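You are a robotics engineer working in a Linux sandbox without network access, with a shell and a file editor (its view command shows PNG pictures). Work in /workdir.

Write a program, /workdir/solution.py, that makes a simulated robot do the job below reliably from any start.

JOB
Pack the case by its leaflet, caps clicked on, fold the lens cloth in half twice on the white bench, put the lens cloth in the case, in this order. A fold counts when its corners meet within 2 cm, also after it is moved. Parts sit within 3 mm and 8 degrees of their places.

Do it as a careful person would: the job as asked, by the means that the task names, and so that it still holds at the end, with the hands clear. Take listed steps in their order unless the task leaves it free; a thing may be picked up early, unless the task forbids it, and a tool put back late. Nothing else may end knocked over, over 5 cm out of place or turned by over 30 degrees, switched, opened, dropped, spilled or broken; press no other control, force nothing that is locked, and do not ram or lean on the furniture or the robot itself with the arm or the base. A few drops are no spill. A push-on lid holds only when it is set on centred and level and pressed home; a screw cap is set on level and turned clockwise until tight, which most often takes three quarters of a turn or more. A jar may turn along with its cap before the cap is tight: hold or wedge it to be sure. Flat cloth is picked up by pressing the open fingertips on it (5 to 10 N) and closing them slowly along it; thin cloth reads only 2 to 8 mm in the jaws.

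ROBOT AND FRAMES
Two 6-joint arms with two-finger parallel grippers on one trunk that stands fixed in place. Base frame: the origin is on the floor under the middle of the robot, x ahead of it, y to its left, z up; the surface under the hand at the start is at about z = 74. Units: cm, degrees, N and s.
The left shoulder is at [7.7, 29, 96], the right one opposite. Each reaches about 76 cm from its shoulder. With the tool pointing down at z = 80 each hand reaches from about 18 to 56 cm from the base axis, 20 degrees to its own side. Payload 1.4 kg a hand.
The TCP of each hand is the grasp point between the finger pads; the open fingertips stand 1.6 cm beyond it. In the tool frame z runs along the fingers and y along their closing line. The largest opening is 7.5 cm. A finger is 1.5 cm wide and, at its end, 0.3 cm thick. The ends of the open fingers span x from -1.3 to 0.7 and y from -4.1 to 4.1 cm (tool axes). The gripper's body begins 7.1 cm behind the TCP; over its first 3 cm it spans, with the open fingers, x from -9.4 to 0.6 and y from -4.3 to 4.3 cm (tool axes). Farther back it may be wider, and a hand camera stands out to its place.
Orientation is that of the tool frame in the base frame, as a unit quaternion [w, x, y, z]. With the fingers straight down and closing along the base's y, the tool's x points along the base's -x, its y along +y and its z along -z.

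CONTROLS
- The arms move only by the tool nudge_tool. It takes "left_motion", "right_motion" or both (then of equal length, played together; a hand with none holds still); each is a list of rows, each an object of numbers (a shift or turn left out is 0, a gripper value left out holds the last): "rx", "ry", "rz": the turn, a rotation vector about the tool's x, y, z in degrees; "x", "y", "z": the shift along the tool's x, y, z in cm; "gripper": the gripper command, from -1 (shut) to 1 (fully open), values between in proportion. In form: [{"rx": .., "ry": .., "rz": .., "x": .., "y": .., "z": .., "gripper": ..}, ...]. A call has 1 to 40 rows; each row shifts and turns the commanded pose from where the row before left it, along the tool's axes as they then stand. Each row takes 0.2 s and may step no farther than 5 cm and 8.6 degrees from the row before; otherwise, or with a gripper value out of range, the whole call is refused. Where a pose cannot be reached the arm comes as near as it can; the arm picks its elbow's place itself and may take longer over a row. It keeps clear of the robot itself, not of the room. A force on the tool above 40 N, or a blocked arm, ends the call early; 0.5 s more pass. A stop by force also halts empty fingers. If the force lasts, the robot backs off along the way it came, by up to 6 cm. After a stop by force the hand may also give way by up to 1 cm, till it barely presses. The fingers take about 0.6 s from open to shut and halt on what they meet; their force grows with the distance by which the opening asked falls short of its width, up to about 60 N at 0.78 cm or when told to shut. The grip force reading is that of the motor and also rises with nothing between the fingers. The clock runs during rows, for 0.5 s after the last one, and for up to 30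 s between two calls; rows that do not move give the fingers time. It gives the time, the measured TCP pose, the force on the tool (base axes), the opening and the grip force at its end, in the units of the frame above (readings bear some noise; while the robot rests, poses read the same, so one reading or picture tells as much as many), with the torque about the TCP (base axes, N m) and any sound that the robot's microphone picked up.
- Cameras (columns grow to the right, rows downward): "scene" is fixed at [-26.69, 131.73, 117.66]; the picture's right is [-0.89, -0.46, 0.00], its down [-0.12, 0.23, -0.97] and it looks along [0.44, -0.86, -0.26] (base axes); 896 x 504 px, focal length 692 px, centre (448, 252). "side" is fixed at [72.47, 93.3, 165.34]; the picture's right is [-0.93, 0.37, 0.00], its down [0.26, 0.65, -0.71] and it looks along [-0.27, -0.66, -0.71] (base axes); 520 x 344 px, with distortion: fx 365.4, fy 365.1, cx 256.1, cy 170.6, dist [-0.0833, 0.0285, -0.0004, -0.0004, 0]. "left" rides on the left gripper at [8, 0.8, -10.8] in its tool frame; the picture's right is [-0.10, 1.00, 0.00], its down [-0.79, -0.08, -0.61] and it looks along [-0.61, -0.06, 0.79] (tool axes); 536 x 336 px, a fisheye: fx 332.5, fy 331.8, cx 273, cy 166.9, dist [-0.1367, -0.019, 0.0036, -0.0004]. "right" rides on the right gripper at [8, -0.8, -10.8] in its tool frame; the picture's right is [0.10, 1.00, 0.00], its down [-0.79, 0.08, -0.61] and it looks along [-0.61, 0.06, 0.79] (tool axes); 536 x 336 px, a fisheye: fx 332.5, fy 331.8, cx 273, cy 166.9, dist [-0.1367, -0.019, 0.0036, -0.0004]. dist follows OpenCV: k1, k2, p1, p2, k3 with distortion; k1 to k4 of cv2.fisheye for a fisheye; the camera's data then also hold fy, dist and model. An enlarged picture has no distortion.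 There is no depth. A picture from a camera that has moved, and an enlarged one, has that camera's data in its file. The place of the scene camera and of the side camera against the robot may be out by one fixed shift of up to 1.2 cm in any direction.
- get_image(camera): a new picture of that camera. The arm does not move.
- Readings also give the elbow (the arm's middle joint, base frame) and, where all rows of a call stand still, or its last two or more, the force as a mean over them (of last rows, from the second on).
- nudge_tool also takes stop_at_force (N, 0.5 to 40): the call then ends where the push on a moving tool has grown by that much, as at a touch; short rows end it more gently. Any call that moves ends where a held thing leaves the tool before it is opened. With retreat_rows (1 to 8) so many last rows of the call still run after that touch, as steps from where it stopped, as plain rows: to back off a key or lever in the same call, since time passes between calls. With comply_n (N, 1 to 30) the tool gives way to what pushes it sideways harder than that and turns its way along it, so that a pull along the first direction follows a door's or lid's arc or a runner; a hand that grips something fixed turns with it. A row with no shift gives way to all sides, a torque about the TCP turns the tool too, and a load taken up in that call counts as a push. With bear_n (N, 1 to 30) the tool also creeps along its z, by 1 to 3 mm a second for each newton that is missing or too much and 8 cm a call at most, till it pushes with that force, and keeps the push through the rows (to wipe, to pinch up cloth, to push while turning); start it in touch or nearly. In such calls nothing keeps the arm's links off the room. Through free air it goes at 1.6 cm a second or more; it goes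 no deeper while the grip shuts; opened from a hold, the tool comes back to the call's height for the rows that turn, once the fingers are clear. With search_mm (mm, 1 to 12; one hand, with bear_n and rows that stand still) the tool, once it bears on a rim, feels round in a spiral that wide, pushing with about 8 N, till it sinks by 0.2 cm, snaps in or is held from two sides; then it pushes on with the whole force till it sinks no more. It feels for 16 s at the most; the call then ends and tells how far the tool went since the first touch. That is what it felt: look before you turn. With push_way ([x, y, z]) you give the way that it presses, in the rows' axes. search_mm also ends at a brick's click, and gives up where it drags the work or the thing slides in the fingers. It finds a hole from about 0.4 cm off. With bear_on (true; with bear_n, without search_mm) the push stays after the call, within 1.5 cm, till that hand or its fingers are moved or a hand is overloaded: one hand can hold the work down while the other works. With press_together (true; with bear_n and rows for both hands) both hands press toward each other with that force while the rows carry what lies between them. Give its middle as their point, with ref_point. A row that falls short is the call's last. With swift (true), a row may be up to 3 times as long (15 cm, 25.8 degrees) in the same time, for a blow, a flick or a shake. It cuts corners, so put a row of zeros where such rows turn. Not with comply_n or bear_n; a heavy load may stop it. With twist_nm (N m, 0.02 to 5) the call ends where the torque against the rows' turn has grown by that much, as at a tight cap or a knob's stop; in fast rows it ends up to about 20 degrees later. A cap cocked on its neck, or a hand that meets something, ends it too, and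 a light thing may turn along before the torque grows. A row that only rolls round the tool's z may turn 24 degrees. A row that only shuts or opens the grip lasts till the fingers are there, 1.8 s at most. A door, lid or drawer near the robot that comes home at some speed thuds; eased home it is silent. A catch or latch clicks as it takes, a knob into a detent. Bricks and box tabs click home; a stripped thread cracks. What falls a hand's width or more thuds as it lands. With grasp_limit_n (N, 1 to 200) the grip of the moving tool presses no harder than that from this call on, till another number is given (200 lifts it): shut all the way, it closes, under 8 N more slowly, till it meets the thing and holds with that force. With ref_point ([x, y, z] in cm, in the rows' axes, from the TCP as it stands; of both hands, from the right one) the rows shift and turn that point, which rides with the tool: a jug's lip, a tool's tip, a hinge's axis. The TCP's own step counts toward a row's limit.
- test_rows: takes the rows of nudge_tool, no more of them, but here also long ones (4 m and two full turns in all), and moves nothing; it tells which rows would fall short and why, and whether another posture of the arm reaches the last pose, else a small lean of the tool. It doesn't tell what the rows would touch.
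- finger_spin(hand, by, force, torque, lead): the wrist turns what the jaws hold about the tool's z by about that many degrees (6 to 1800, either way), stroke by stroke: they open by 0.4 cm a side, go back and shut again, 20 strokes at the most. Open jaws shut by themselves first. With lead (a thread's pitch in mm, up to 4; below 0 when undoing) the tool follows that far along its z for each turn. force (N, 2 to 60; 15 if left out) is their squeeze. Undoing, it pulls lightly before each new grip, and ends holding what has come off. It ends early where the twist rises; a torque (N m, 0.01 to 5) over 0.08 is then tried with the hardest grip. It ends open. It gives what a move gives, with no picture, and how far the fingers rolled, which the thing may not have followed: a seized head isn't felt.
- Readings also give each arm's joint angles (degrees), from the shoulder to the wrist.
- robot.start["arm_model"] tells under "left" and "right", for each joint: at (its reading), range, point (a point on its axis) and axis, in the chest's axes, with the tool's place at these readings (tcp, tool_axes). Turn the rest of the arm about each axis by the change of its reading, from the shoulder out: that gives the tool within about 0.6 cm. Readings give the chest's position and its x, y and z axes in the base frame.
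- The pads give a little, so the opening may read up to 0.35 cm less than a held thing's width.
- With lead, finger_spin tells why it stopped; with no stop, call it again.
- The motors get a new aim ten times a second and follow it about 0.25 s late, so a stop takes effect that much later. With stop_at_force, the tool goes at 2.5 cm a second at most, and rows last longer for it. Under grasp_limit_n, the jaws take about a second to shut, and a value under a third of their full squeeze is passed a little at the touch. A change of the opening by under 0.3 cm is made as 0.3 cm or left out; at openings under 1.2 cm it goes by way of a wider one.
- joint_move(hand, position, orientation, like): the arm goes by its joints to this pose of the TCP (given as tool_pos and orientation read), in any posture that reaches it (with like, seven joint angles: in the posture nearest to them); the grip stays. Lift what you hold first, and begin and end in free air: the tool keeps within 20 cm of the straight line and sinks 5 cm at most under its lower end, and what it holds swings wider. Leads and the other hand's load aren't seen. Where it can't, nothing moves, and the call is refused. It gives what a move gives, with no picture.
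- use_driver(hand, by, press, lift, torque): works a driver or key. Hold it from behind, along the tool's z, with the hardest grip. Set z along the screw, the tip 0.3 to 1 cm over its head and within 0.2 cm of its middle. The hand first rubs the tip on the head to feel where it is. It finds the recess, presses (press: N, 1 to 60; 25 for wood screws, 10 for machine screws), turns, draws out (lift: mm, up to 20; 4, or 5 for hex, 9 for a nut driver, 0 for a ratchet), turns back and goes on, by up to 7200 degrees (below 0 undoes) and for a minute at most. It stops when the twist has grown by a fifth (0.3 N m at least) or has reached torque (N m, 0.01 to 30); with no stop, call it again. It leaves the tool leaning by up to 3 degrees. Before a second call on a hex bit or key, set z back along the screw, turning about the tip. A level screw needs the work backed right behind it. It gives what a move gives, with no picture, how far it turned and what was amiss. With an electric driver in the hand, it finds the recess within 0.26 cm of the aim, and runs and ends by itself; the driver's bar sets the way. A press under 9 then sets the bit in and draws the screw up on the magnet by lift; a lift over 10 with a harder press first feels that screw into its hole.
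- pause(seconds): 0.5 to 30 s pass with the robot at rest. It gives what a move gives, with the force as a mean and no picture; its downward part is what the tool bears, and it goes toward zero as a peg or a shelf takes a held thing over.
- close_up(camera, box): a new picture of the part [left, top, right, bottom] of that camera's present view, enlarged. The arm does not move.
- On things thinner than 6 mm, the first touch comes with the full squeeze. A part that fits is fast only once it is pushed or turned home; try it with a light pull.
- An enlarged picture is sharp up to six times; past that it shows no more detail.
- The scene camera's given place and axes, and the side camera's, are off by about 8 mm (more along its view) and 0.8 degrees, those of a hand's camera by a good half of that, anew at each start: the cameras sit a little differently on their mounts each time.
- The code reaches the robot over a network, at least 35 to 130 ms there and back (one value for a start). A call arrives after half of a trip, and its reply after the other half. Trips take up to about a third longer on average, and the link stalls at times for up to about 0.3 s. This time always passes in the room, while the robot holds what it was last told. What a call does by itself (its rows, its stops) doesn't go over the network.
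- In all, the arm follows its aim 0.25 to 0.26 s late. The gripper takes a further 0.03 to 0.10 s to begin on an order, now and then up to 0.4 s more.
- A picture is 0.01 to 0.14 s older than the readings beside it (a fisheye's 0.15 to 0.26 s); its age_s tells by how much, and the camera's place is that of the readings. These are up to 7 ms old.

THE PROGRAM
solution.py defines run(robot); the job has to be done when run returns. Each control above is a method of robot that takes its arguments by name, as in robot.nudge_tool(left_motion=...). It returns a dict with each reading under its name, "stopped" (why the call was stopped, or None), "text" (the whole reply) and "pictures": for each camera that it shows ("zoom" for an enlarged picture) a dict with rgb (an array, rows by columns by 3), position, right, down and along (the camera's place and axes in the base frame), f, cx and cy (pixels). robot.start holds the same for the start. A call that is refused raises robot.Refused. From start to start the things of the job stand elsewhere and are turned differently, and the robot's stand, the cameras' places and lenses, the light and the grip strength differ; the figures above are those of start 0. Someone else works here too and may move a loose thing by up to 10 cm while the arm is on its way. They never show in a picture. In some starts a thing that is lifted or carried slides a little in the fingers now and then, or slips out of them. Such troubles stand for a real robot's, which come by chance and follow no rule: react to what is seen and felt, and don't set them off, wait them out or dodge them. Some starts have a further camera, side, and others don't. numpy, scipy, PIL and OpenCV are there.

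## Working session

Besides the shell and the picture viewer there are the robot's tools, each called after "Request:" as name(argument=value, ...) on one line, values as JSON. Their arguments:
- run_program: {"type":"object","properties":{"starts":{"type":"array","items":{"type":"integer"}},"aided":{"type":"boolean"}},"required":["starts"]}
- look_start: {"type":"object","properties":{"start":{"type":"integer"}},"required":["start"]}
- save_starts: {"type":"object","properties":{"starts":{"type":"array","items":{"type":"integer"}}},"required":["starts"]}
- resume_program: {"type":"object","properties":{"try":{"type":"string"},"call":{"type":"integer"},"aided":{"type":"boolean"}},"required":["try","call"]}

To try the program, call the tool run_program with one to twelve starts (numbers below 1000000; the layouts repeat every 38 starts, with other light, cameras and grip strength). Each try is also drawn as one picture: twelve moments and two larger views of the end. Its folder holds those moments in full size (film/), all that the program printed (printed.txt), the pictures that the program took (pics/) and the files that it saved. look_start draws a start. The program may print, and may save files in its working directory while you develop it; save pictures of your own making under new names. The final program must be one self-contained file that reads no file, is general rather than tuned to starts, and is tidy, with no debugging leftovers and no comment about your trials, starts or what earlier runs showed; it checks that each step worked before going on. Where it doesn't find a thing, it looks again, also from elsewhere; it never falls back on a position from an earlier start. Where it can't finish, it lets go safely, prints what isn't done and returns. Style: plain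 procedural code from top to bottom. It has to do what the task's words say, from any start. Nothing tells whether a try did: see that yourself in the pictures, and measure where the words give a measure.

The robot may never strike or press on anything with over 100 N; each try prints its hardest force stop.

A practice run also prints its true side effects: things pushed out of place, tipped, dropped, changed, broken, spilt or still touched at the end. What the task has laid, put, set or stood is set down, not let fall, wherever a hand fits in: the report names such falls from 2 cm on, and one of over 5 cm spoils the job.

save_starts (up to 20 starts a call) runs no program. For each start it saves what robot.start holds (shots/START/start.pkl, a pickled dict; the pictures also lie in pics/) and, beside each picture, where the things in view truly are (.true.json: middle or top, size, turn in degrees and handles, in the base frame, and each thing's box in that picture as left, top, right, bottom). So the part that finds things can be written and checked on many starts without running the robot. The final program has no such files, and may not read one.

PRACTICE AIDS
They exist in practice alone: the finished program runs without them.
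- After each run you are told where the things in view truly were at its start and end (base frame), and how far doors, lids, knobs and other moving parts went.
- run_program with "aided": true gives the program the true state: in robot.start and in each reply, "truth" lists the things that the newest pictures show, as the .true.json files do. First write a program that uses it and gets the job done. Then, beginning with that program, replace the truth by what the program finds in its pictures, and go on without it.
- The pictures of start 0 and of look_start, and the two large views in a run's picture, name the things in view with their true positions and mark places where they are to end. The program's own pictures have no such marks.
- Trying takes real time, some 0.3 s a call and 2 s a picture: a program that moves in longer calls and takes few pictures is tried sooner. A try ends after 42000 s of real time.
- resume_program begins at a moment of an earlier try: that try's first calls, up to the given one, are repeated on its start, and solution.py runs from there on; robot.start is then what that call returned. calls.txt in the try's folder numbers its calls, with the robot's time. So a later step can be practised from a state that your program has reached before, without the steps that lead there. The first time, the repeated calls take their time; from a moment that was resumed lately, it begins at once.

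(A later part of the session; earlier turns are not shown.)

```bash
cd /workdir/dev; cat p4.py; cat p5.py
```

```text
# ---------------------------------------------------------------- finding things

FINGERTIPS = np.array([[.6, 3.98, 1.5], [.6, -3.98, 1.5]])
ON_BENCH = np.array([1.5, 1.5, .001, .001, .001, .001])     # how far the six coordinates of a standing part may be off
ANY_CASE = np.array([5, 5, 2, 5, 5, 8])
SAME_CASE = np.array([.2, .2, .15, .35, .35, .35])


def look(hand):
    view = make_view(hand, W['robot'].get_image(camera=hand)['pictures'][hand])
    W['last view'][hand] = view
    return view


def close_look(view, middle, radius):
    """An enlarged picture of a ball around the middle, taken from where the view was taken."""
    h, w = view['image'].shape[:2]
    half = min(view['f'][0] * radius / norm(middle - view['camera'][:3, 3]), h / 2 - 1)
    u, v = np.clip(project(view, middle), half, [w - half, h - half])
    box = [int(u - half), int(v - half), int(u + half), int(v + half)]
    return make_view(view['hand'], W['robot'].close_up(camera=view['hand'], box=box)['pictures']['zoom'], view['white'])


def usable(view, pixels):
    """Which pixels show the room rather than the hand."""
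    if 'free' not in view:
        h, w = view['image'].shape[:2]
        grid = np.mgrid[1:h + 2:3, 1:w + 2:3][::-1].transpose(1, 2, 0).astype(float)
        view['free'] = ~hidden_by_hand(view, rays(view, grid))
    cell = np.clip(pixels // 3, 0, np.array(view['free'].shape[::-1]) - 1).astype(int)
    return in_picture(view, pixels) & view['free'][cell[..., 1], cell[..., 0]]


def grid_points(xs, ys, z=BENCH):
    x, y = np.meshgrid(xs, ys, indexing='ij')
    return np.stack([x.ravel(), y.ravel(), np.full(x.size, z)], 1)


def search_case(view):
    """The place and turn at which the bay, the foam and the bench around them match best."""
    bay = grid_points(np.linspace(-8, 8, 4), np.linspace(-14, 1, 4), CASE_FLOOR)
    foam = grid_points([-8.7, -3.1, 3.1, 8.5], [4.3, 9.6, 15], FOAM_TOP)
    around = np.array([[x, y, 0] for x in (-12, 0, 12) for y in (-19, -7, 7, 19) if x or abs(y) > 9])
    colours = np.array([COLOUR['blue']] * len(bay) + [COLOUR['foam']] * len(foam) + [(1, 1, 1)] * len(around))
    places, best = grid_points(np.arange(32, 82, 1.2), np.arange(-55, 35, 1.2)), []
    for yaw in range(-30, 31, 10):
        pixels = project(view, places[:, None] + np.vstack([bay, foam, around]) @ rot([0, 0, yaw]).T)
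        score = ((likeness(sample(view['image'], pixels), colours) - .4) * usable(view, pixels)).sum(1)
        best.append((score.max() - abs(yaw) / 20, pose(rot([0, 0, yaw]), places[score.argmax()])))
    return max(best, key=lambda entry: entry[0])[1]


def see_case(view):
    """The case as this view shows it, with the weight matrix of that pose; None if it is not seen well."""
    for attempt in range(2):
        if attempt or 'case' in W['scene']:
            guess = search_case(view) if attempt else W['scene']['case']
            T, share, count, information = fit([view], 'case', guess, ANY_CASE, (3, 3, 2, 1, .5, .3, .15, .15))
            if share > .55 and count > 90:
                return T, information
    return None


def align(view):
    """Takes out what is left of the arm's error in this view, by the case's edges."""
    T, share, count, _ = fit([view], 'case', W['scene']['case'], SAME_CASE, (.8, .4, .2, .15))
    if share > .5 and count > 40:
        correction = W['scene']['case'] @ inv(T)
        view['tool'], view['camera'] = correction @ view['tool'], correction @ view['camera']


def see_fingertips(views):
    """Pixels of the two open fingertips: the ends of what stays dark in all of a hand's views."""
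    bright = cv2.GaussianBlur(np.max([np.minimum(v['image'].max(2), .8) for v in views], 0), (0, 0), .6)
    dark = cv2.resize(bright, None, fx=4, fy=4, interpolation=cv2.INTER_CUBIC) < .55
    labels = cv2.connectedComponents(dark.astype(np.uint8))[1]
    tips = []
    for tip in FINGERTIPS:
        u, v = (4 * project(views[0], apply(views[0]['tool'], tip + [0, tip[1] / 5, -3.5]))).astype(int)
        left = max(u - 200, 0)
        near = labels[v - 40:v + 40, left:u + 200]
        rows, columns = np.nonzero(labels[:, left:u + 200] == np.bincount(near[near > 0], minlength=1).argmax())
        tips.append([(left + columns[rows < rows.min() + 6].mean() + .5) / 4 - .5, rows.min() / 4 - .5])
    return np.array(tips)


def calibrate(sightings, tips):
    """Finds the joints' errors, the cameras' mounts and the case's place that best explain the sightings."""
    prior = np.r_[np.tile([.5, .8, 1, 4, 2.5, 2.5, 2, 1.2, .8, .6, .4, .6, .4, .4, .4], 2), 50, 50, 30]
    roots = [np.linalg.cholesky(np.linalg.inv(np.linalg.inv(information + 1e-6 * np.eye(6))
                                              + np.diag([.08] * 3 + [.2] * 3) ** 2)).T for _, _, information in sightings]
    first, home = W['scene']['case'], joints_for('left', tool([32, 13, 96]))

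    def misfits(x):
        groups = []
        for hand, part in zip(SIDE, x[:30].reshape(2, 15)):
            W['offset'][hand], W['drift'][hand], W['mount'][hand] = part[:6], part[6:9], twist(part[9:])
            near_home = forward(hand, home + part[:6])[:3, 3] + part[6:9] - forward(hand, home)[:3, 3]
            groups.append(np.r_[near_home / .6, 0, 0, 0])
        W['scene']['case'] = first @ twist(np.r_[x[30:32], 0, 0, 0, x[32]])
        for (view, seen, _), root in zip(sightings, roots):
            place_view(view)
            groups.append(root @ between(seen, inv(view['camera']) @ W['scene']['case']))
        for view, pixels in tips:
            place_view(view)
            groups.append(np.r_[(project(view, apply(view['tool'], FINGERTIPS)) - pixels).ravel() / 1.5, 0, 0])
        return np.array(groups)

    x = np.zeros(33)
    for turn in range(7 if tips else 3):
        r = misfits(x)
        J = np.stack([(misfits(x + d) - r) / .01 for d in .01 * np.eye(33)], -1).reshape(-1, 33)
        weight = np.repeat(1 / (1 + (turn > 1) * (r * r).sum(1) / 25), 6)
        x = x - np.linalg.solve(J.T @ (J * weight[:, None]) + np.diag(prior ** -2), J.T @ (weight * r.ravel()) + x / prior ** 2)
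    return norm(misfits(x))


def part_score(view, name, places):
    """How much the view looks like the part standing at each place, and how much of it is in sight there."""
    shape, (a, b, _), colours = SHAPE[name], bands(name), band_colours(name)
    eye = view['camera'][:3, 3] - places - [0, 0, shape[:, 0].max() / 2]
    toward, (up, out) = unit(eye * [1, 1, 0]), (unit(eye)[:, 2:], norm(unit(eye)[:, :2])[:, None])
    aside = toward[:, [1, 0, 2]] * [-1, 1, 1]

    def spots(z, r, angle):
        return (places[:, None] + (r * np.cos(angle))[..., None] * toward[:, None]
                + (r * np.sin(angle))[..., None] * aside[:, None] + z[..., None] * [0, 0, 1])

    z, r = (shape[1:] + shape[:-1]).T / 2
    area = norm(np.diff(shape, axis=0)) * r
    band = np.repeat(np.flatnonzero((area > .06 * area.sum()) & (a > -.5)), 3)
    angle = np.resize([-1, 0, 1], len(band)) * np.where(a[band] > .5, .8, 2.1)
    pixels = project(view, spots(z[band], r[band], angle))
    weight = area[band] * np.maximum(a[band] * np.cos(angle) * out + b[band] * up, 0) * np.where(a[band] > .5, 1, 1.8)
    free = weight * usable(view, pixels)
    inside = (likeness(sample(view['image'], pixels), colours[band]) * free).sum(1) / (free.sum(1) + 1e-6)

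    angle = np.arange(12) * np.pi / 6 + np.pi / 12
    rise, wide = -np.cos(angle) * out, np.hypot(np.cos(angle) * up, np.sin(angle))
    outer = (rise[..., None] * shape[:, 0] + wide[..., None] * shape[:, 1]).argmax(-1)
    rim = spots(shape[outer, 0], shape[outer, 1], np.arctan2(np.sin(angle), np.cos(angle) * up))
    normal = spots(rise, wide, np.arctan2(np.sin(angle), np.cos(angle) * up)) - places[:, None]
    pixels = project(view, rim + np.array([-.3, .3])[:, None, None, None] * normal)
    step = np.minimum(norm(np.diff(sample(view['image'], pixels), axis=0)[0]) / .25, 1)
    seen = usable(view, pixels).all(0)
    outline = (step * seen).sum(1) / (seen.sum(1) + 1e-6)
    return inside * outline, free.sum(1) / weight.sum(1) * seen.mean(1) * np.minimum(1, 35 / norm(eye)) ** 2


def combined_score(views, name, places):
    total, sight = np.zeros(len(places)), np.zeros(len(places))
    for view in views:
        near = usable(view, project(view, places + [0, 0, 1.5])) & (norm(places - view['camera'][:3, 3]) < 55)
        if near.any():
            score, share = part_score(view, name, places[near])
            total[near] += score * share
            sight[near] += share
    return total / (sight + .1)


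def bench_places(middle=None, radius=None):
    """Places where a loose part could stand: around the case, or within a radius of a point."""
    case = W['scene']['case']
    places = apply(case, grid_points(np.arange(-32, 13, .4), np.arange(-40, 45, .4), 0))
    free = (abs(apply(inv(case), places)[:, :2]) > CASE_HALF + 1).any(1) & (places[:, 0] > 14)
    return places[free if middle is None else free & (norm(places[:, :2] - middle[:2]) < radius)]


def find_parts(views, names, places):
    """Puts those of the parts into the scene that the views show standing at one of the places."""
    for name in names:
        W['scene'].pop(name, None)
    scores = {name: combined_score(views, name, places) for name in names}
    while scores and len(places):
        for other, T in W['scene'].items():
            for name in scores if other in SHAPE else ():
                scores[name][norm(places[:, :2] - T[:2, 3]) < SHAPE[other][0, 1] + SHAPE[name][0, 1] - .3] = 0
        name = max(scores, key=lambda n: scores[n].max())
        score = scores.pop(name)
        if score.max() > .3:
            W['scene'][name] = fit(views, name, shift(*places[score.argmax()]), ON_BENCH, (.5, .3, .15))[0]


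def best_view(hands, targets, need):
    """The hand and pose that show most of what is still needed at the target points, and what they show of each."""
    best, middle = (0, None, None, None), np.average(targets, axis=0, weights=need + 1e-6)
    spots = [np.r_[middle[:2] + (x, y), z] for x in (-20, -10, 0, 10) for y in range(-30, 31, 10) for z in (92, 100)]
    poses = np.array([tool(p, yaw, pitch) for p in spots for yaw in range(-90, 91, 30) for pitch in (-35, -20, -5, 10)])
    for hand in hands:
        view = W['open view'][hand]
        fine = poses[(joint_room(hand, poses) > 4) & (poses[:, 1, 3] * SIDE[hand] > -22)]
        cloud = placed_points(fine, hand_points(FULL_OPEN)[::3])
        fine = fine[(cloud[..., 2] > floor_under(cloud, 3) + 3).all(1)]
        if len(fine):
            local = np.einsum('nji,nkj->nki', fine[:, :3, :3], targets - fine[:, None, :3, 3])
            sight = (fine @ inv(view['tool']) @ view['camera'])[:, None, :3, 3] - targets
            worth = (usable(view, project(view, apply(view['tool'], local))) * np.minimum(1, 33 / norm(sight)) ** 2
                     * np.minimum(1, unit(sight)[..., 2] / .75) ** 2)
            i = (worth @ need).argmax()
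            best = max(best, (worth[i] @ need, hand, fine[i], worth[i]), key=lambda entry: entry[0])
    if best[1] is None:
        raise Trouble('no hand can look at the place')
    return best[1:]


def use(hand):
    """Gets the other hand out of the way."""
    if W['active'] not in (None, hand):
        park(W['active'])
    W['active'] = hand


def survey():
    """Looks over the bench, calibrates both arms on the case and finds the parts."""
    sightings, views = [], []

    def sight(hand, T):
        travel(hand, T, FULL_OPEN)
        view = W['open view'][hand] = look(hand)
        views.append(view)
        seen = see_case(view)
        if seen:
            W['scene'].setdefault('case', pose(rot([0, 0, np.degrees(seen[0][1, 0])]), [*seen[0][:2, 3], BENCH]))
            sightings.append((view, inv(view['camera']) @ seen[0], seen[1]))
            calibrate(sightings, [])
        return seen

    for hand in SIDE:
        anchor(hand, tool([28, 20 * SIDE[hand], 101]))
    park('left')
    for hand in ('right', 'left'):
        use(hand)
        s = SIDE[hand]
        for y, yaw in ((-22, 0), (-5, 30), (-38, -10)):
            if 'case' not in W['scene']:
                sight(hand, tool([31, y, 97], yaw, 3))
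        if 'case' not in W['scene']:
            raise Trouble('the case is not in sight')
        case = W['scene']['case']
        for x, y, yaw, pitch in (((-18, -8, 15, 12), (-11, 9, 45, 20), (-10, 9, -20, 20), (-15, 6, 20, 33)) if s < 0 else
                                 ((-20, 22, -30, 12), (-12, 15, -70, 20), (-12, 15, -5, 20), (-15, 15, -30, 33))):
            for T in (case @ tool([x - back, y, 14.5], yaw, pitch) for back in (0, 4, 8)):
                if joint_room(hand, T) > 3 and route(hand, tool_now(hand), T, FULL_OPEN):
                    sight(hand, T)
                    break
        targets = apply(case, grid_points(np.arange(-31, 9, 3), np.arange(-40, 41, 4), 2))
        targets = targets[(abs(apply(inv(case), targets)[:, :2]) > CASE_HALF).any(1)]
        need = np.where(s * (targets[:, 1] - case[1, 3]) > -10, 1.0, .2)
        for _ in range(3):
            _, T, worth = best_view([hand], targets, need)
            sight(hand, T)
            need = need * (1 - .8 * worth)
    calibrate(sightings, [(W['open view'][h], see_fingertips([v for v in views if v['hand'] == h])) for h in SIDE])
    for view in views:
        place_view(view)
        align(view)
    find_parts(views, list(SHAPE), bench_places())
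    return views


# ---------------------------------------------------------------- packing

ORDER = ('loupe', 'tin', 'blower', 'brush', 'cleaner', 'swab tube', 'tin cap', 'swab cap', 'cleaner cap')
# For each cap: the part it closes, the height of its seat on that part and the height of the neck's top.
CAP = {'tin cap': ('tin', 2.37, 3.2), 'swab cap': ('swab tube', 5.92, 6.86), 'cleaner cap': ('cleaner', 6.04, 7.04)}
# For each part: the radius where it is held, heights of the fingertips over its foot, and the squeeze (N).
HOLD = {'loupe': (1.8, (2.1,), 20), 'tin': (2.3, (1.55,), 20), 'blower': (2.25, (2.3, 3.0), 8),
        'brush': (1.1, (2.4, 3.2), 15), 'cleaner': (1.68, (3.0, 4.3), 20), 'swab tube': (1.28, (3.2, 4.5), 12),
        'tin cap': (2.4, (.25,), 12), 'swab cap': (1.39, (.3,), 12), 'cleaner cap': (1.44, (.6, 1.3), 12)}
PITCHES = (-10, 0, 10, 20, 28, 35, 41, 46, 50, 54)
YAWS = np.arange(-130, 131, 10)


def height_of(name):
    return SHAPE[name][:, 0].max()


def goal_of(name):
    """Where a part belongs."""
    if name in CAP:
        return W['scene'][CAP[name][0]] @ shift(z=CAP[name][1])
    return W['scene']['case'] @ shift(*POCKET[name][:2], CASE_FLOOR)


def hold_of(name, tip, pitch):
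    """The tool's pose in the frame of a part that it holds with its fingertips at this height."""
    s, c = np.sin(np.radians(pitch)), np.cos(np.radians(pitch))
    return tool([-(.9 if name in CAP or name == 'tin' else .5) * s, 0, tip + 1.6 * c + .75 * abs(s)], 0, pitch)


def hold_costs(hand, name, hold, places, spare):
    """For each place the cost of the best yaw at which the hand can hold the part there, and that yaw."""
    poses = np.array([shift(*p) for p in places])[:, None] @ np.array([twist([0, 0, 0, 0, 0, y]) @ hold for y in YAWS])
    room = np.minimum(joint_room(hand, poses), joint_room(hand, shift(z=4) @ poses) + 2)
    cost = np.where(room > 0, .6 * np.exp(-room / 3) + .001 * abs(joints_for(hand, poses)[..., 5]), np.inf)
    fine = np.isfinite(cost)
    if fine.any():
        cost[fine] += crowding(placed_points(poses[fine], hand_points(2 * HOLD[name][0] + spare)), [name])
    return cost.min(1), YAWS[cost.argmin(1)]


def plan_move(name, goal):
    """The hand, its hold, the yaws at both ends and the place to go to: the goal, or a stop on the way to it."""
    holds = [(hand, hold_of(name, tip, pitch), .05 * (hand != W['active']) + (pitch - 12) ** 2 / 5000)
             for hand in SIDE for tip in HOLD[name][1] for pitch in PITCHES]
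    start, extra = W['scene'][name][:3, 3], np.array([h[2] for h in holds])

    def costs(places, spare):
        return np.array([hold_costs(hand, name, hold, places, spare) for hand, hold, _ in holds]).transpose(1, 0, 2)

    (leave, leave_yaw), (arrive, arrive_yaw) = costs([start], 1.6)[..., 0], costs([goal[:3, 3]], .7)[..., 0]
    i = (leave + arrive + extra).argmin()
    excess = leave[i] + arrive[i] - leave.min() - arrive.min() if np.isfinite(leave[i] + arrive[i]) else np.inf
    if excess > .6:
        stops = apply(W['scene']['case'], grid_points(np.arange(-26, 7, 4), np.arange(-30, 27, 4), 0))
        stops = stops[(floor_under(stops, 5.5, [name]) == BENCH) & (norm(stops - start) > 2) & ~on_cloth(stops, 3)]
        pause, pause_yaw = costs(stops, 1.6)
        first, second = pause + (leave + extra)[:, None], pause + (arrive + extra)[:, None]
        k = (first.min(0) + second.min(0)).argmin()
        j, last = first[:, k].argmin(), second[:, k].argmin()
        if max(leave[j], pause[j, k]) + max(arrive[last], pause[last, k]) + .3 < leave[i] + arrive[i]:
            return holds[j][0], holds[j][1], leave_yaw[j], pause_yaw[j, k], shift(*stops[k])
    if not leave[i] + arrive[i] < 8:
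        raise Trouble('no hand can bring the %s to its place' % name)
    W['dbg'] = leave[i], arrive[i], excess
    return holds[i][0], holds[i][1], leave_yaw[i], arrive_yaw[i], goal


def on_cloth(points, margin):
    return np.zeros(len(points), bool)
```

```bash
cd /workdir/dev; cat p7_v4.py; cat p8_v4.py
```

```text
# ---------------------------------------------------------------- seeing the cloth

CELL = .25
MAP_X, MAP_Y = np.arange(10, 95, CELL), np.arange(-55, 75, CELL)


def direction(angle):
    return np.stack([np.cos(np.radians(angle)), np.sin(np.radians(angle))], -1)


def bearing(v):
    return np.degrees(np.arctan2(v[1], v[0]))


def top_view(views, z=BENCH + .15):
    """The bench seen from above, put together from the views, and where any of them shows it."""
    places = grid_points(MAP_X, MAP_Y, z)
    total, sight = np.zeros((len(places), 3)), np.zeros(len(places))
    for view in views:
        pixels, eye = project(view, places), view['camera'][:3, 3] - places
        weight = usable(view, pixels) * (30 * eye[:, 2] / norm(eye) ** 2) ** 6
        total += sample(view['image'], pixels) * weight[:, None]
        sight += weight
    return (total / (sight[:, None] + 1e-12)).reshape(len(MAP_X), len(MAP_Y), 3), sight.reshape(len(MAP_X), -1) > .003


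def yellowness(colours):
    """1 for the cloth and 0 for the bench, in light and in shade."""
    red, green, blue = np.moveaxis(colours, -1, 0)
    return np.clip((1 - blue / (green + 1e-3)) / .55, 0, 1) * (green > .7 * red) * (red > .95 * green) * (red > .25)


def find_front(views):
    """The x at which the bench begins."""
    image, seen = top_view(views, BENCH)
    pale = (image.min(2) > .55) & (image.min(2) > .8 * image.max(2)) | (yellowness(image) > .5)
    span = abs(MAP_Y - W['scene']['case'][1, 3] - 10) < 40
    off = ((seen & ~pale)[:, span].sum(1) >= .7 * seen[:, span].sum(1))
    nearest = min(T[0, 3] for T in W['scene'].values())
    return MAP_X[off & (MAP_X < nearest)].max(initial=17) + 1


def cloth_outline(views):
    """Points around the largest yellow patch, and the share of them that border on something seen."""
    image, seen = top_view(views)
    yellow = (seen & (yellowness(image) > .5)).astype(np.uint8)
    contours = cv2.findContours(cv2.morphologyEx(yellow, cv2.MORPH_OPEN, np.ones((3, 3))), cv2.RETR_EXTERNAL,
                                cv2.CHAIN_APPROX_NONE)[0]
    if not contours:
        return np.zeros((0, 2)), 0
    columns, rows = max(contours, key=cv2.contourArea)[:, 0].T
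    return np.c_[MAP_X[rows], MAP_Y[columns]], cv2.erode(seen.astype(np.uint8), np.ones((5, 5)))[rows, columns].mean()


def rectangle(outline, line=90):
    """The smallest rectangle around the points: middle, the axis nearest to the line, width along it, and length."""
    (x, y), sizes, angle = cv2.minAreaRect(outline.astype(np.float32))
    k = round((line - angle) / 90)
    return np.array([x, y]), angle + 90 * k, sizes[k % 2] - .5, sizes[1 - k % 2] - .5


def spots(piece, ahead, across):
    """Points of a rectangle, by shares of its half length and half width."""
    middle, line, width, length = piece
    return (middle + np.multiply.outer(ahead, direction(line - 90)) * length / 2
            + np.multiply.outer(across, direction(line)) * width / 2)


def see_cloth(hand, piece):
    """Looks at the cloth, which is thought to be this rectangle, till all of its outline is seen."""
    views, need = [], np.ones(8)
    targets = np.c_[spots(piece, [-1, -1, -1, 0, 1, 1, 1, 0], [-1, 0, 1, 1, 1, 0, -1, -1]), np.full(8, BENCH)]
    for _ in range(4):
        _, T, worth = best_view([hand], targets, need)
        use(hand)
        travel(hand, T, FULL_OPEN)
        views.append(look(hand))
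        need = need * (1 - .8 * worth)
        outline, whole = cloth_outline(views)
        if whole > .99:
            break
    return outline, views


def see_edge(view, start, along, inward):
    """How far inward of the stretch from start to start + along the view shows an edge of the cloth, or None."""
    across = np.arange(-3, 3.01, .05)
    places = start + np.linspace(0, 1, 15)[:, None, None] * along + across[:, None] * inward
    pixels = project(view, np.dstack([places, np.full(places.shape[:2], BENCH + .15)]))
    yellow, seen = yellowness(sample(view['image'], pixels)), usable(view, pixels)
    steps = np.where(seen[:, 12:] & seen[:, :-12], yellow[:, 12:] - yellow[:, :-12], 0)
    found = [np.average(across[6:-6], weights=np.maximum(s - .7 * s.max(), 0)) for s in steps if s.max() > .5]
    return np.median(found) if len(found) > 3 else None


def see_corner(view, place, course, depth):
    """The middle of the cloth at the depth behind its corner, which is near the place and points along the course.

    None if the corner is not in plain sight.
    """
    ahead, aside = np.arange(-4, 4 + depth, .05), np.arange(-3 - depth, 3.01 + depth, .05)
    places = place + ahead[:, None, None] * direction(course) + aside[:, None] * direction(course + 90)
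    pixels = project(view, np.dstack([places, np.full(places.shape[:2], BENCH + .15 + depth / 5)]))
    seen = usable(view, pixels)
    yellow = (yellowness(sample(view['image'], pixels)) > .5) & seen
    row = np.flatnonzero(yellow.sum(1) > 8).max(initial=0)
    if not 20 * depth < row < len(ahead) - 10 or yellow[row, [0, -1]].any():
        return None
    if not seen[norm(places - places[row, yellow[row]].mean(0)) < .8].all():
        return None
    row -= round(20 * depth)
    return places[row, yellow[row]].mean(0) if yellow[row].any() else None


# ---------------------------------------------------------------- handling the cloth

TIP = shift(.7, 0, 1.6)     # the corner of the fingertips that meets the bench
INSET = 1.2                 # how far from the cloth's side the fingertips pinch
LEANS = np.array([(turn, pitch, roll) for turn in range(-36, 37, 12) for pitch in range(-15, 46, 10)
                  for roll in range(-45, 61, 15)], float)
UPRIGHT = LEANS[(LEANS[:, 2] == 0) & (LEANS[:, 1] > 0)]
BIAS = {True: dict(left=.15, right=.15), False: dict(left=.3, right=.3)}
NO_WAY = 50                 # the cost of what cannot be done
# Ways of the fingertips: distance to the side on which the cloth comes to lie, and height.
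HOVER = np.array([(0, 0), (0, 7)])
LIFT = np.array([(0, 0), (0, 15.5)])
LAY = np.array([(20, 14.5), (19, 12.2), (14, 10.3), (9, 7), (5, 3.5), (0, 1.2)])


def leaning(points, yaw, leans):
    """Tool poses with the fingertips at the points, for each lean (turn, pitch and roll) from the yaw."""
    turn, pitch, roll = np.reshape(leans, (-1, 3)).T
    R = Rotation.from_euler('ZXY', np.c_[yaw + turn, roll, 180 - pitch], degrees=True).as_matrix()
    poses = np.tile(np.eye(4), np.shape(points)[:-1] + (len(R), 1, 1))
    poses[..., :3, :3], poses[..., :3, 3] = R, np.asarray(points)[..., None, :] - R @ TIP[:3, 3]
    return poses


def way_points(places, line, side, way):
    """The points of a way that ends at each of the places; side is 1 on the left of the line and -1 on its right."""
    xy = np.reshape(places, (-1, 1, 2)) + side * way[:, :1] * direction(line + 90)
    return np.dstack([xy, np.broadcast_to(BENCH + way[:, 1], xy.shape[:2])])


def lean_costs(hand, points, yaw, leans, liked=(0, 15, 0), fence=(0, np.inf)):
    """What each lean costs at each point; much if out of reach, in the way of things, or beyond the fence.

    The fence keeps the hands apart. It is given by its bearing and its distance from the fingertips.
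    """
    hull = hand_points(5)[::2] - TIP[:3, 3]
    cloud = hull[hull[:, 2] < -3] @ leaning(np.zeros(3), yaw, leans)[:, :3, :3].transpose(0, 2, 1)
    room = joint_room(hand, leaning(points, yaw, leans))
    free = (room > -8) & ((cloud[..., :2] @ direction(fence[0])).max(1) < fence[1])
    index = np.nonzero(free)
    cloud = points[index[:-1]][:, None] + cloud[index[-1]]
    free[index] = (on_map(W['floor'], cloud) < cloud[..., 2] - 1).all(1)
    return (3 * np.exp(-np.maximum(room, -8) / 3) + NO_WAY * (room < 0) + 9 * NO_WAY * ~free
            + (((leans - liked) / (25, 50, 45)) ** 2).sum(1))


def line_ends(middles, line, span):
    """Place, yaw and fence of each hand on a line: far apart both face along it, close together they face each other."""
    left, right = (middles + s * span / 2 * direction(line) for s in (1, -1))
    if span > 20:
        return {'right': (right, line, (line, 7.5)), 'left': (left, line, (line + 180, span - 9))}
    return {'right': (right, line, (line, span / 2 - .6)), 'left': (left, line + 180, (line + 180, span / 2 - .6))}


def lean_pair(point, line, span, liked):
    """The cost and the poses of the best leans for both hands around a point, with each wrist clear of the other arm."""
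    costs, poses, wrists = [], [], []
    for hand, (place, yaw, fence) in line_ends(point[:2], line, span).items():
        cost = lean_costs(hand, np.r_[place, point[2]][None], yaw, LEANS, liked[hand], fence)[0]
        good = cost.argsort()[:120]
        costs.append(cost[good])
        poses.append(leaning(np.r_[place, point[2]], yaw, LEANS[good]))
        wrists.append((poses[-1] @ [-4.4, 0, -16.6, 1])[:, :2])
    gaps = []
    for wrist, other, shoulder in ((wrists[0][:, None], wrists[1], (6, 30)), (wrists[1], wrists[0][:, None], (6, -30))):
        arm = other - shoulder
        share = np.clip(((wrist - shoulder) * arm).sum(-1) / (arm * arm).sum(-1), 0, 1)
        gaps.append(norm(wrist - shoulder - share[..., None] * arm))
    cost = costs[0][:, None] + costs[1] + np.exp(np.minimum(17.5 - np.minimum(*gaps), 6))
    i, j = np.unravel_index(cost.argmin(), cost.shape)
    return cost[i, j], {'right': poses[0][i], 'left': poses[1][j]}


def both_cost(middles, line, span, way):
    """For each middle the cost of having both hands upright on the line, at the heights of the way."""
    return sum(lean_costs(hand, way_points(places, line, 1, way), yaw, UPRIGHT, fence=fence).mean(1).min(-1)
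               for hand, (places, yaw, fence) in line_ends(middles, line, span).items())


def lay_cost(end, line, span, side):
    """The cost of drawing the hanging cloth down till the fingertips are around the end."""
    return np.mean([lean_pair(point, line, span, dict.fromkeys(SIDE, (0, 25, 0)))[0]
                    for point in way_points(end, line, side, LAY[[0, 3, -1]])[0]])


def free_places(line, width, length, step=2.0):
    """Middles at which such a rectangle lies on the bench, clear of all things."""
    middles = grid_points(np.arange(W['front'] + 6, 62, step), np.arange(-40, 40, step))[:, :2]
    ground = spots((middles[:, None], line, width, length), *grid_points(*[np.linspace(-1, 1, 15)] * 2).T[:2])
    return middles[((on_map(W['floor'], ground) == BENCH) & (ground[..., 0] > W['front'])).all(1)]


def cheapest(options, what):
    """The rest of the option whose first entry, its cost, is the lowest."""
    best = min(options, key=lambda option: option[0], default=[np.inf])
    note(('cost', what, round(best[0], 1)))
    if best[0] > NO_WAY / 3:
        raise Trouble('there is no way to ' + what)
    return best[1:]


def fingertips(hand):
    return (tool_now(hand) @ TIP)[:3, 3]


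def set_all_fingers(hands, widths):
    return send({hand: [joints_for(hand, W['command'][hand])] * len(widths) for hand in hands}, widths)


def bear_down(hand, force):
    for _ in range(3):
        height = fingertips(hand)[2]
        press(hand, TIP, force)
        if height - fingertips(hand)[2] < .6:
            break


def pinch(downs, width, force):
    """Presses each hand's open fingertips on the cloth at its pose and closes them along it; gives the thinnest hold."""
    for hand, down in downs.items():
        glide(hand, shift(z=.8) @ down, 1.5, width)
        settle(hand, shift(z=.8) @ down, within=(.2, .2, .4, .7, .7, 3))
        glide(hand, shift(z=-.2) @ down, .4)
        bear_down(hand, force)
        W['squeeze'][hand] = 200
    if not set_all_fingers(downs, np.r_[np.arange(width, 1.2, -.35), 0, 0]):
        for hand in downs:
            press(hand, TIP, force)
        set_all_fingers(downs, [0, 0])
    for hand in downs:
        press(hand, TIP, 0)
    return min(map(opening, downs))


def unpinch(hands, width, force):
    """Opens the fingers, on the cloth with the force so that its ridge is spread flat, and lifts them off."""
    for hand in hands if force else ():
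        bear_down(hand, force)
    set_all_fingers(hands, np.r_[np.arange(1.3, width, .4), width, width])
    follow({hand: path_to(tool_now(hand), shift(z=6) @ tool_now(hand), 1.5, least=6)[:6] for hand in hands})


def slide(piece, goal, goal_line):
    """Draws the flat cloth over the bench under both fingertips, till its middle lies at the goal."""
    middle, line, width, length = piece
    steps = np.linspace(0, 1, 3 + int(max(norm(goal - middle), abs(goal_line - line) / 3) / 1.5))
    frames = np.array([pose(rot([0, 0, line - 90 + k * (goal_line - line)]), [*(middle + k * (goal - middle)), BENCH])
                       for k in steps])
    options = []
    for x, y, _ in grid_points(np.array([-1, 0, 1]) * (length / 2 - 5), np.array([-1, 0, 1]) * (width / 2 - 5.5)):
        way = apply(frames[-1], [x, y, 0]) - apply(frames[0], [x, y, 0])
        lead = unit(way) @ (apply(frames[0], [x, y, 0]) - frames[0][:3, 3])
        for hand in SIDE:
            for yaw in range(-180, 180, 30):
                for pitch in (5, 20, 35):
                    poses = frames @ tool([x, y, 0], yaw, pitch) @ inv(TIP)
                    room, cloud = joint_room(hand, poses).min(), placed_points(poses, hand_points(6)[::2])
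                    if room > 2 and (on_map(W['floor'], cloud) < cloud[..., 2] + 1).all():
                        options.append((-norm(way) - lead + pitch / 10 + 20 / room, hand, poses))
    hand, poses = cheapest(options, 'slide the cloth into reach')
    use(hand)
    travel(hand, shift(z=2) @ poses[0], 6)
    settle(hand, shift(z=.6) @ poses[0], within=(.5, .5, .4, .6, .6, 5))
    follow({hand: [poses[0]] * 8 + list(poses)}, bear_n=3)
    lag = (poses[-1] @ TIP)[:2, 3] - fingertips(hand)[:2]       # the soft wrist stays behind by about as much each time
    follow({hand: path_to(tool_now(hand), shift(*lag) @ poses[-1], least=8)}, bear_n=3)
    glide(hand, shift(z=4) @ tool_now(hand), 1.5)


def bring_near(piece):
    """Slides the flat cloth to where both hands reach the ends of its midline; tells whether that was needed."""
    middle, line, width, length = piece
    now, options = both_cost(middle, line, width - 2 * INSET, HOVER)[0], []
    for goal_line in range(70, 111, 10):
        middles = free_places(goal_line, width - 1, length - 1, 1.5)
        cost = both_cost(middles, goal_line, width - 2 * INSET, HOVER) + norm(middles - middle) / 40
        options += [(c + abs(goal_line - line) / 100, m, goal_line) for c, m in zip(cost, middles)]
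    goal, goal_line = cheapest(options + [(now - .8, middle, line)], 'reach the cloth with both hands')
    if goal is not middle:
        slide(piece, goal, goal_line)
    return goal is not middle


# ---------------------------------------------------------------- folding

def aim(hand, place, yaw, lean, outward, inset, corners, bias):
    """Looks down on a place at the cloth's side and gives the pose for a pinch there, midway between two corners.

    outward is the bearing of that side, and each corner is given by its place and the bearing in which it points.
    """
    down, out, along = leaning(np.r_[place, BENCH], yaw, lean)[0], direction(outward), direction(outward + 90)
    for height in (7, 12, 17):
        travel(hand, shift(z=height) @ down, 1.5)
        view = look(hand)
        seen = [see_corner(view, *corner, 0) for corner in corners]
        edge = see_edge(view, place + inset * out - 2.5 * along, 5 * along, -out)
        if all(s is not None for s in seen + [edge]):
            break
    first, second = seen if all(s is not None for s in seen) else [corner[0] for corner in corners]
    across = unit(second - first)
    offset = np.linalg.solve([across, -out], [across @ ((first + second) / 2 - place) + bias, edge or 0])
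    note(('aim', hand, height, *seen, offset @ np.c_[across, -out]))
    return shift(*offset) @ down


def move_line(point, line, span, liked):
    """Brings the fingertips of both hands together onto a line around a point; tells whether they still hold the cloth."""
    left, right = fingertips('left'), fingertips('right')
    start, start_line, ways = (left + right) / 2, bearing(left - right), {hand: [tool_now(hand)] for hand in SIDE}
    for k in np.linspace(0, 1, 2 + int(max(norm(point - start) / 6, abs(line - start_line) / 15)))[1:]:
        cost, poses = lean_pair(start + k * (point - start), start_line + k * (line - start_line), span, liked)
        note(('pair', cost))
        for hand, way in paths_to({hand: way[-1] for hand, way in ways.items()}, poses, 1.5, 4).items():
            ways[hand] += way
    return follow({hand: way[1:] for hand, way in ways.items()}) and min(map(opening, SIDE)) > .06


def plan_strip(piece):
    """Where the fingertips end the first fold, and on what line, so that both hands reach the strip for the second."""
    middle, line, width, length = piece
    options = []
    for goal_line in range(-20, 31, 10):
        middles = free_places(goal_line, width + 1, length / 2 + 3)
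        again = both_cost(middles, goal_line + 90, length / 2 - 1.8, HOVER) + norm(middles - middle) / 100
        for i in again.argsort()[:12]:
            end = middles[i] - (length / 4 - 2.3) * direction(goal_line + 90)
            options.append((again[i] + lay_cost(end, goal_line, width - 2 * INSET, 1) + abs(goal_line) / 100, end, goal_line))
    return cheapest(options, 'lay down the folded cloth')


def plan_packet(piece):
    """Where the fingertips end the second fold, and on what line: near the robot, with the crease toward it."""
    middle, line, width, length = piece
    middles, options = free_places(90, width + 3, length / 2 + 10), []
    ends = middles - [length / 4 + 1.7, 0]
    cost = both_cost(ends, 90, width - 1.8, HOVER) + norm(ends - [W['front'], W['scene']['case'][1, 3]]) / 15
    for i in cost.argsort()[:15]:
        options.append((cost[i] + lay_cost(ends[i], 90, width - 1.8, -1), ends[i], 90))
    return cheapest(options, 'lay down the twice folded cloth')


def fold(piece, insets, goal, goal_line, side):
    """Lifts the cloth by both ends of its midline, so that the halves hang together, and draws it down flat."""
    middle, line, width, length = piece
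    leans, downs = {}, {}
    park('left')
    centre = middle + (insets['right'] - insets['left']) / 2 * direction(line)
    for hand, (place, yaw, fence) in line_ends(centre, line, width - sum(insets.values())).items():
        leans[hand] = UPRIGHT[lean_costs(hand, way_points(place, 0, 1, HOVER), yaw, UPRIGHT, fence=fence)[0].sum(0).argmin()]
        end = SIDE[hand] if width > 20 else 1
        corners = [(spots(piece, k, end), line + end * 90 - 90 + k * end * -45) for k in (side, -side)]
        downs[hand] = aim(hand, place, yaw, leans[hand], fence[0] + 180, insets[hand], corners, BIAS[width > 20][hand])
    downs = vary(downs)
    note(('fold', goal, goal_line, side, *leans.values()))
    if pinch(downs, 4.2, 8) < .08:
        raise Trouble('the hands did not get the cloth')
    note('pinched')
    left, right = fingertips('left'), fingertips('right')
    moves = [((left + right) / 2 + [0, 0, LIFT[1, 1]], bearing(left - right))]
    for point, line in moves + [(point, goal_line) for point in way_points(goal, goal_line, side, LAY)[0]]:
        if not move_line(point, line, norm(left - right) - .3, leans):
            raise Trouble('the cloth slipped from the fingers')
        note('step%d' % (point[2] - BENCH))
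    unpinch(SIDE, 3.5, 0)
    note('rel')
    park('right')
    W['active'] = 'left'
    return goal + side * (length / 4 - 2.3) * direction(goal_line + 90), goal_line + 90, length / 2, width


# ---------------------------------------------------------------- bringing the folded cloth into the case

NIP = 2.5       # how far from the closed corner the fingertips pinch
TRAIL = 10.0    # how far behind the fingertips lies the point about which the dragged cloth turns
LANE = -21.0    # the x, in the case's frame, along which it passes the case


def drag_way(place, course, reach):
    """Points of the fingertips and courses that draw the cloth along the front of the case and slantwise into the bay.

    The cloth's middle is reach behind the fingertips.
    """
    case = W['scene']['case']
    slant = direction(45)
    pivot = apply(inv(case), np.r_[place - TRAIL * direction(course), BENCH])[:2]
    stations = [(LANE, min(pivot[1] - 8, CASE_HALF[1] + 12)), BAY_MIDDLE + LANE * slant / slant[0],
                BAY_MIDDLE - (TRAIL - reach) * slant]
    stations = stations[2 if pivot[1] - pivot[0] < BAY_MIDDLE[1] + 4 else 1 if pivot[1] < CASE_HALF[1] + 14 else 0:]
    pivots, courses = [pivot], [course - bearing(case[:, 0])]
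    for station in stations:
        turn = (bearing(station - pivots[-1]) - courses[-1] + 180) % 360 - 180
        swing, run = 1 + int(abs(turn) / 9), 1 + int(norm(station - pivots[-1]) / 2)
        pivots += [pivots[-1]] * swing + list(np.linspace(pivots[-1], station, run + 1)[1:])
        courses += list(courses[-1] + turn * np.minimum(np.arange(1, swing + run + 1) / swing, 1))
    xy = np.array(pivots) + TRAIL * direction(np.array(courses))
    outside = (abs(xy) - CASE_HALF).max(1)
    heights = np.interp(outside, [4, 8], [CASE_RIM + 1.5, 1.6])
    return apply(case, np.c_[xy, heights]), np.array(courses) + bearing(case[:, 0])


def plan_drag(points, courses):
    """The hand, its pose for the pinch and its poses along as much of the way as is best done with one hold."""
    holds = []
    for hand in SIDE:
        for flip in (0, 180):
            along = np.array([lean_costs(hand, p[None], c + flip, LEANS, (0, 20, 0))[0] for p, c in zip(points, courses)])
            take = np.array([lean_costs(hand, way_points(p[:2], 0, 1, HOVER), c + flip, UPRIGHT, (0, 20, 0))[0].mean(0)
                             for p, c in zip(points, courses)]) + (UPRIGHT[:, 0] / 12) ** 2 + 9 * (points[:, 2:] > BENCH + 2)
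            holds.append((hand, flip, along, take))
    rest = np.zeros(len(points))
    for i in range(len(points) - 2, -1, -1):
        options = [(2 + take[i].min() + np.maximum.accumulate(along[i:].min(1))[1:] + rest[i + 1:], hand, flip, along, take)
                   for hand, flip, along, take in holds]
        cost, hand, flip, along, take = min(options, key=lambda option: option[0].min())
        rest[i] = cost.min()
    cheapest([(rest[0] - 4,)], 'bring the cloth to the case')
    poses = [leaning(p, c + flip, LEANS[k])[0] for p, c, k in zip(points[:cost.argmin() + 2], courses, along.argmin(1))]
    return hand, leaning(np.r_[points[0, :2], BENCH], courses[0] + flip, UPRIGHT[take[0].argmin()])[0], poses


def stow(piece, course):
    """Draws the folded cloth by its closed corner, which points along the course, into the bay."""
    for _ in range(4):
        middle, line, width, length = piece
        reach = np.hypot(width, length) / 2 - NIP
        place = middle + reach * direction(course)
        points, courses = drag_way(place, course, reach)
        hand, down, poses = plan_drag(points, courses)
        note(('drag', hand, place, course, heading(down), len(poses), len(points)))
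        use(hand)
        travel(hand, shift(z=7) @ down, 6)
        seen = see_corner(look(hand), place, course, NIP)
        down = down if seen is None else shift(*(seen - place)) @ down
        if pinch({hand: down}, 6, 5) < .1:
            raise Trouble('the hand did not get the cloth')
        note('nipped')
        way = sum((path_to(A, B, 1.5, 5) for A, B in zip([tool_now(hand)] + poses[1:], poses[1:])), [])
        for i in range(0, len(way), 12):
            if not follow({hand: way[i:i + 12]}) or opening(hand) < .08:
                raise Trouble('the cloth slipped from the fingers')
            note('dragged')
        glide(hand, shift(z=BENCH + 1.2 - fingertips(hand)[2]) @ tool_now(hand), .6)
        course = courses[len(poses) - 1]
        piece = fingertips(hand)[:2] - reach * direction(course), course + 45, width, length
        unpinch([hand], 4.5, 0)
        note('left')
        if len(poses) == len(points):
            return piece
        piece = rectangle(see_cloth(hand, piece)[0], course + 45)
        course = piece[1] - 45
```

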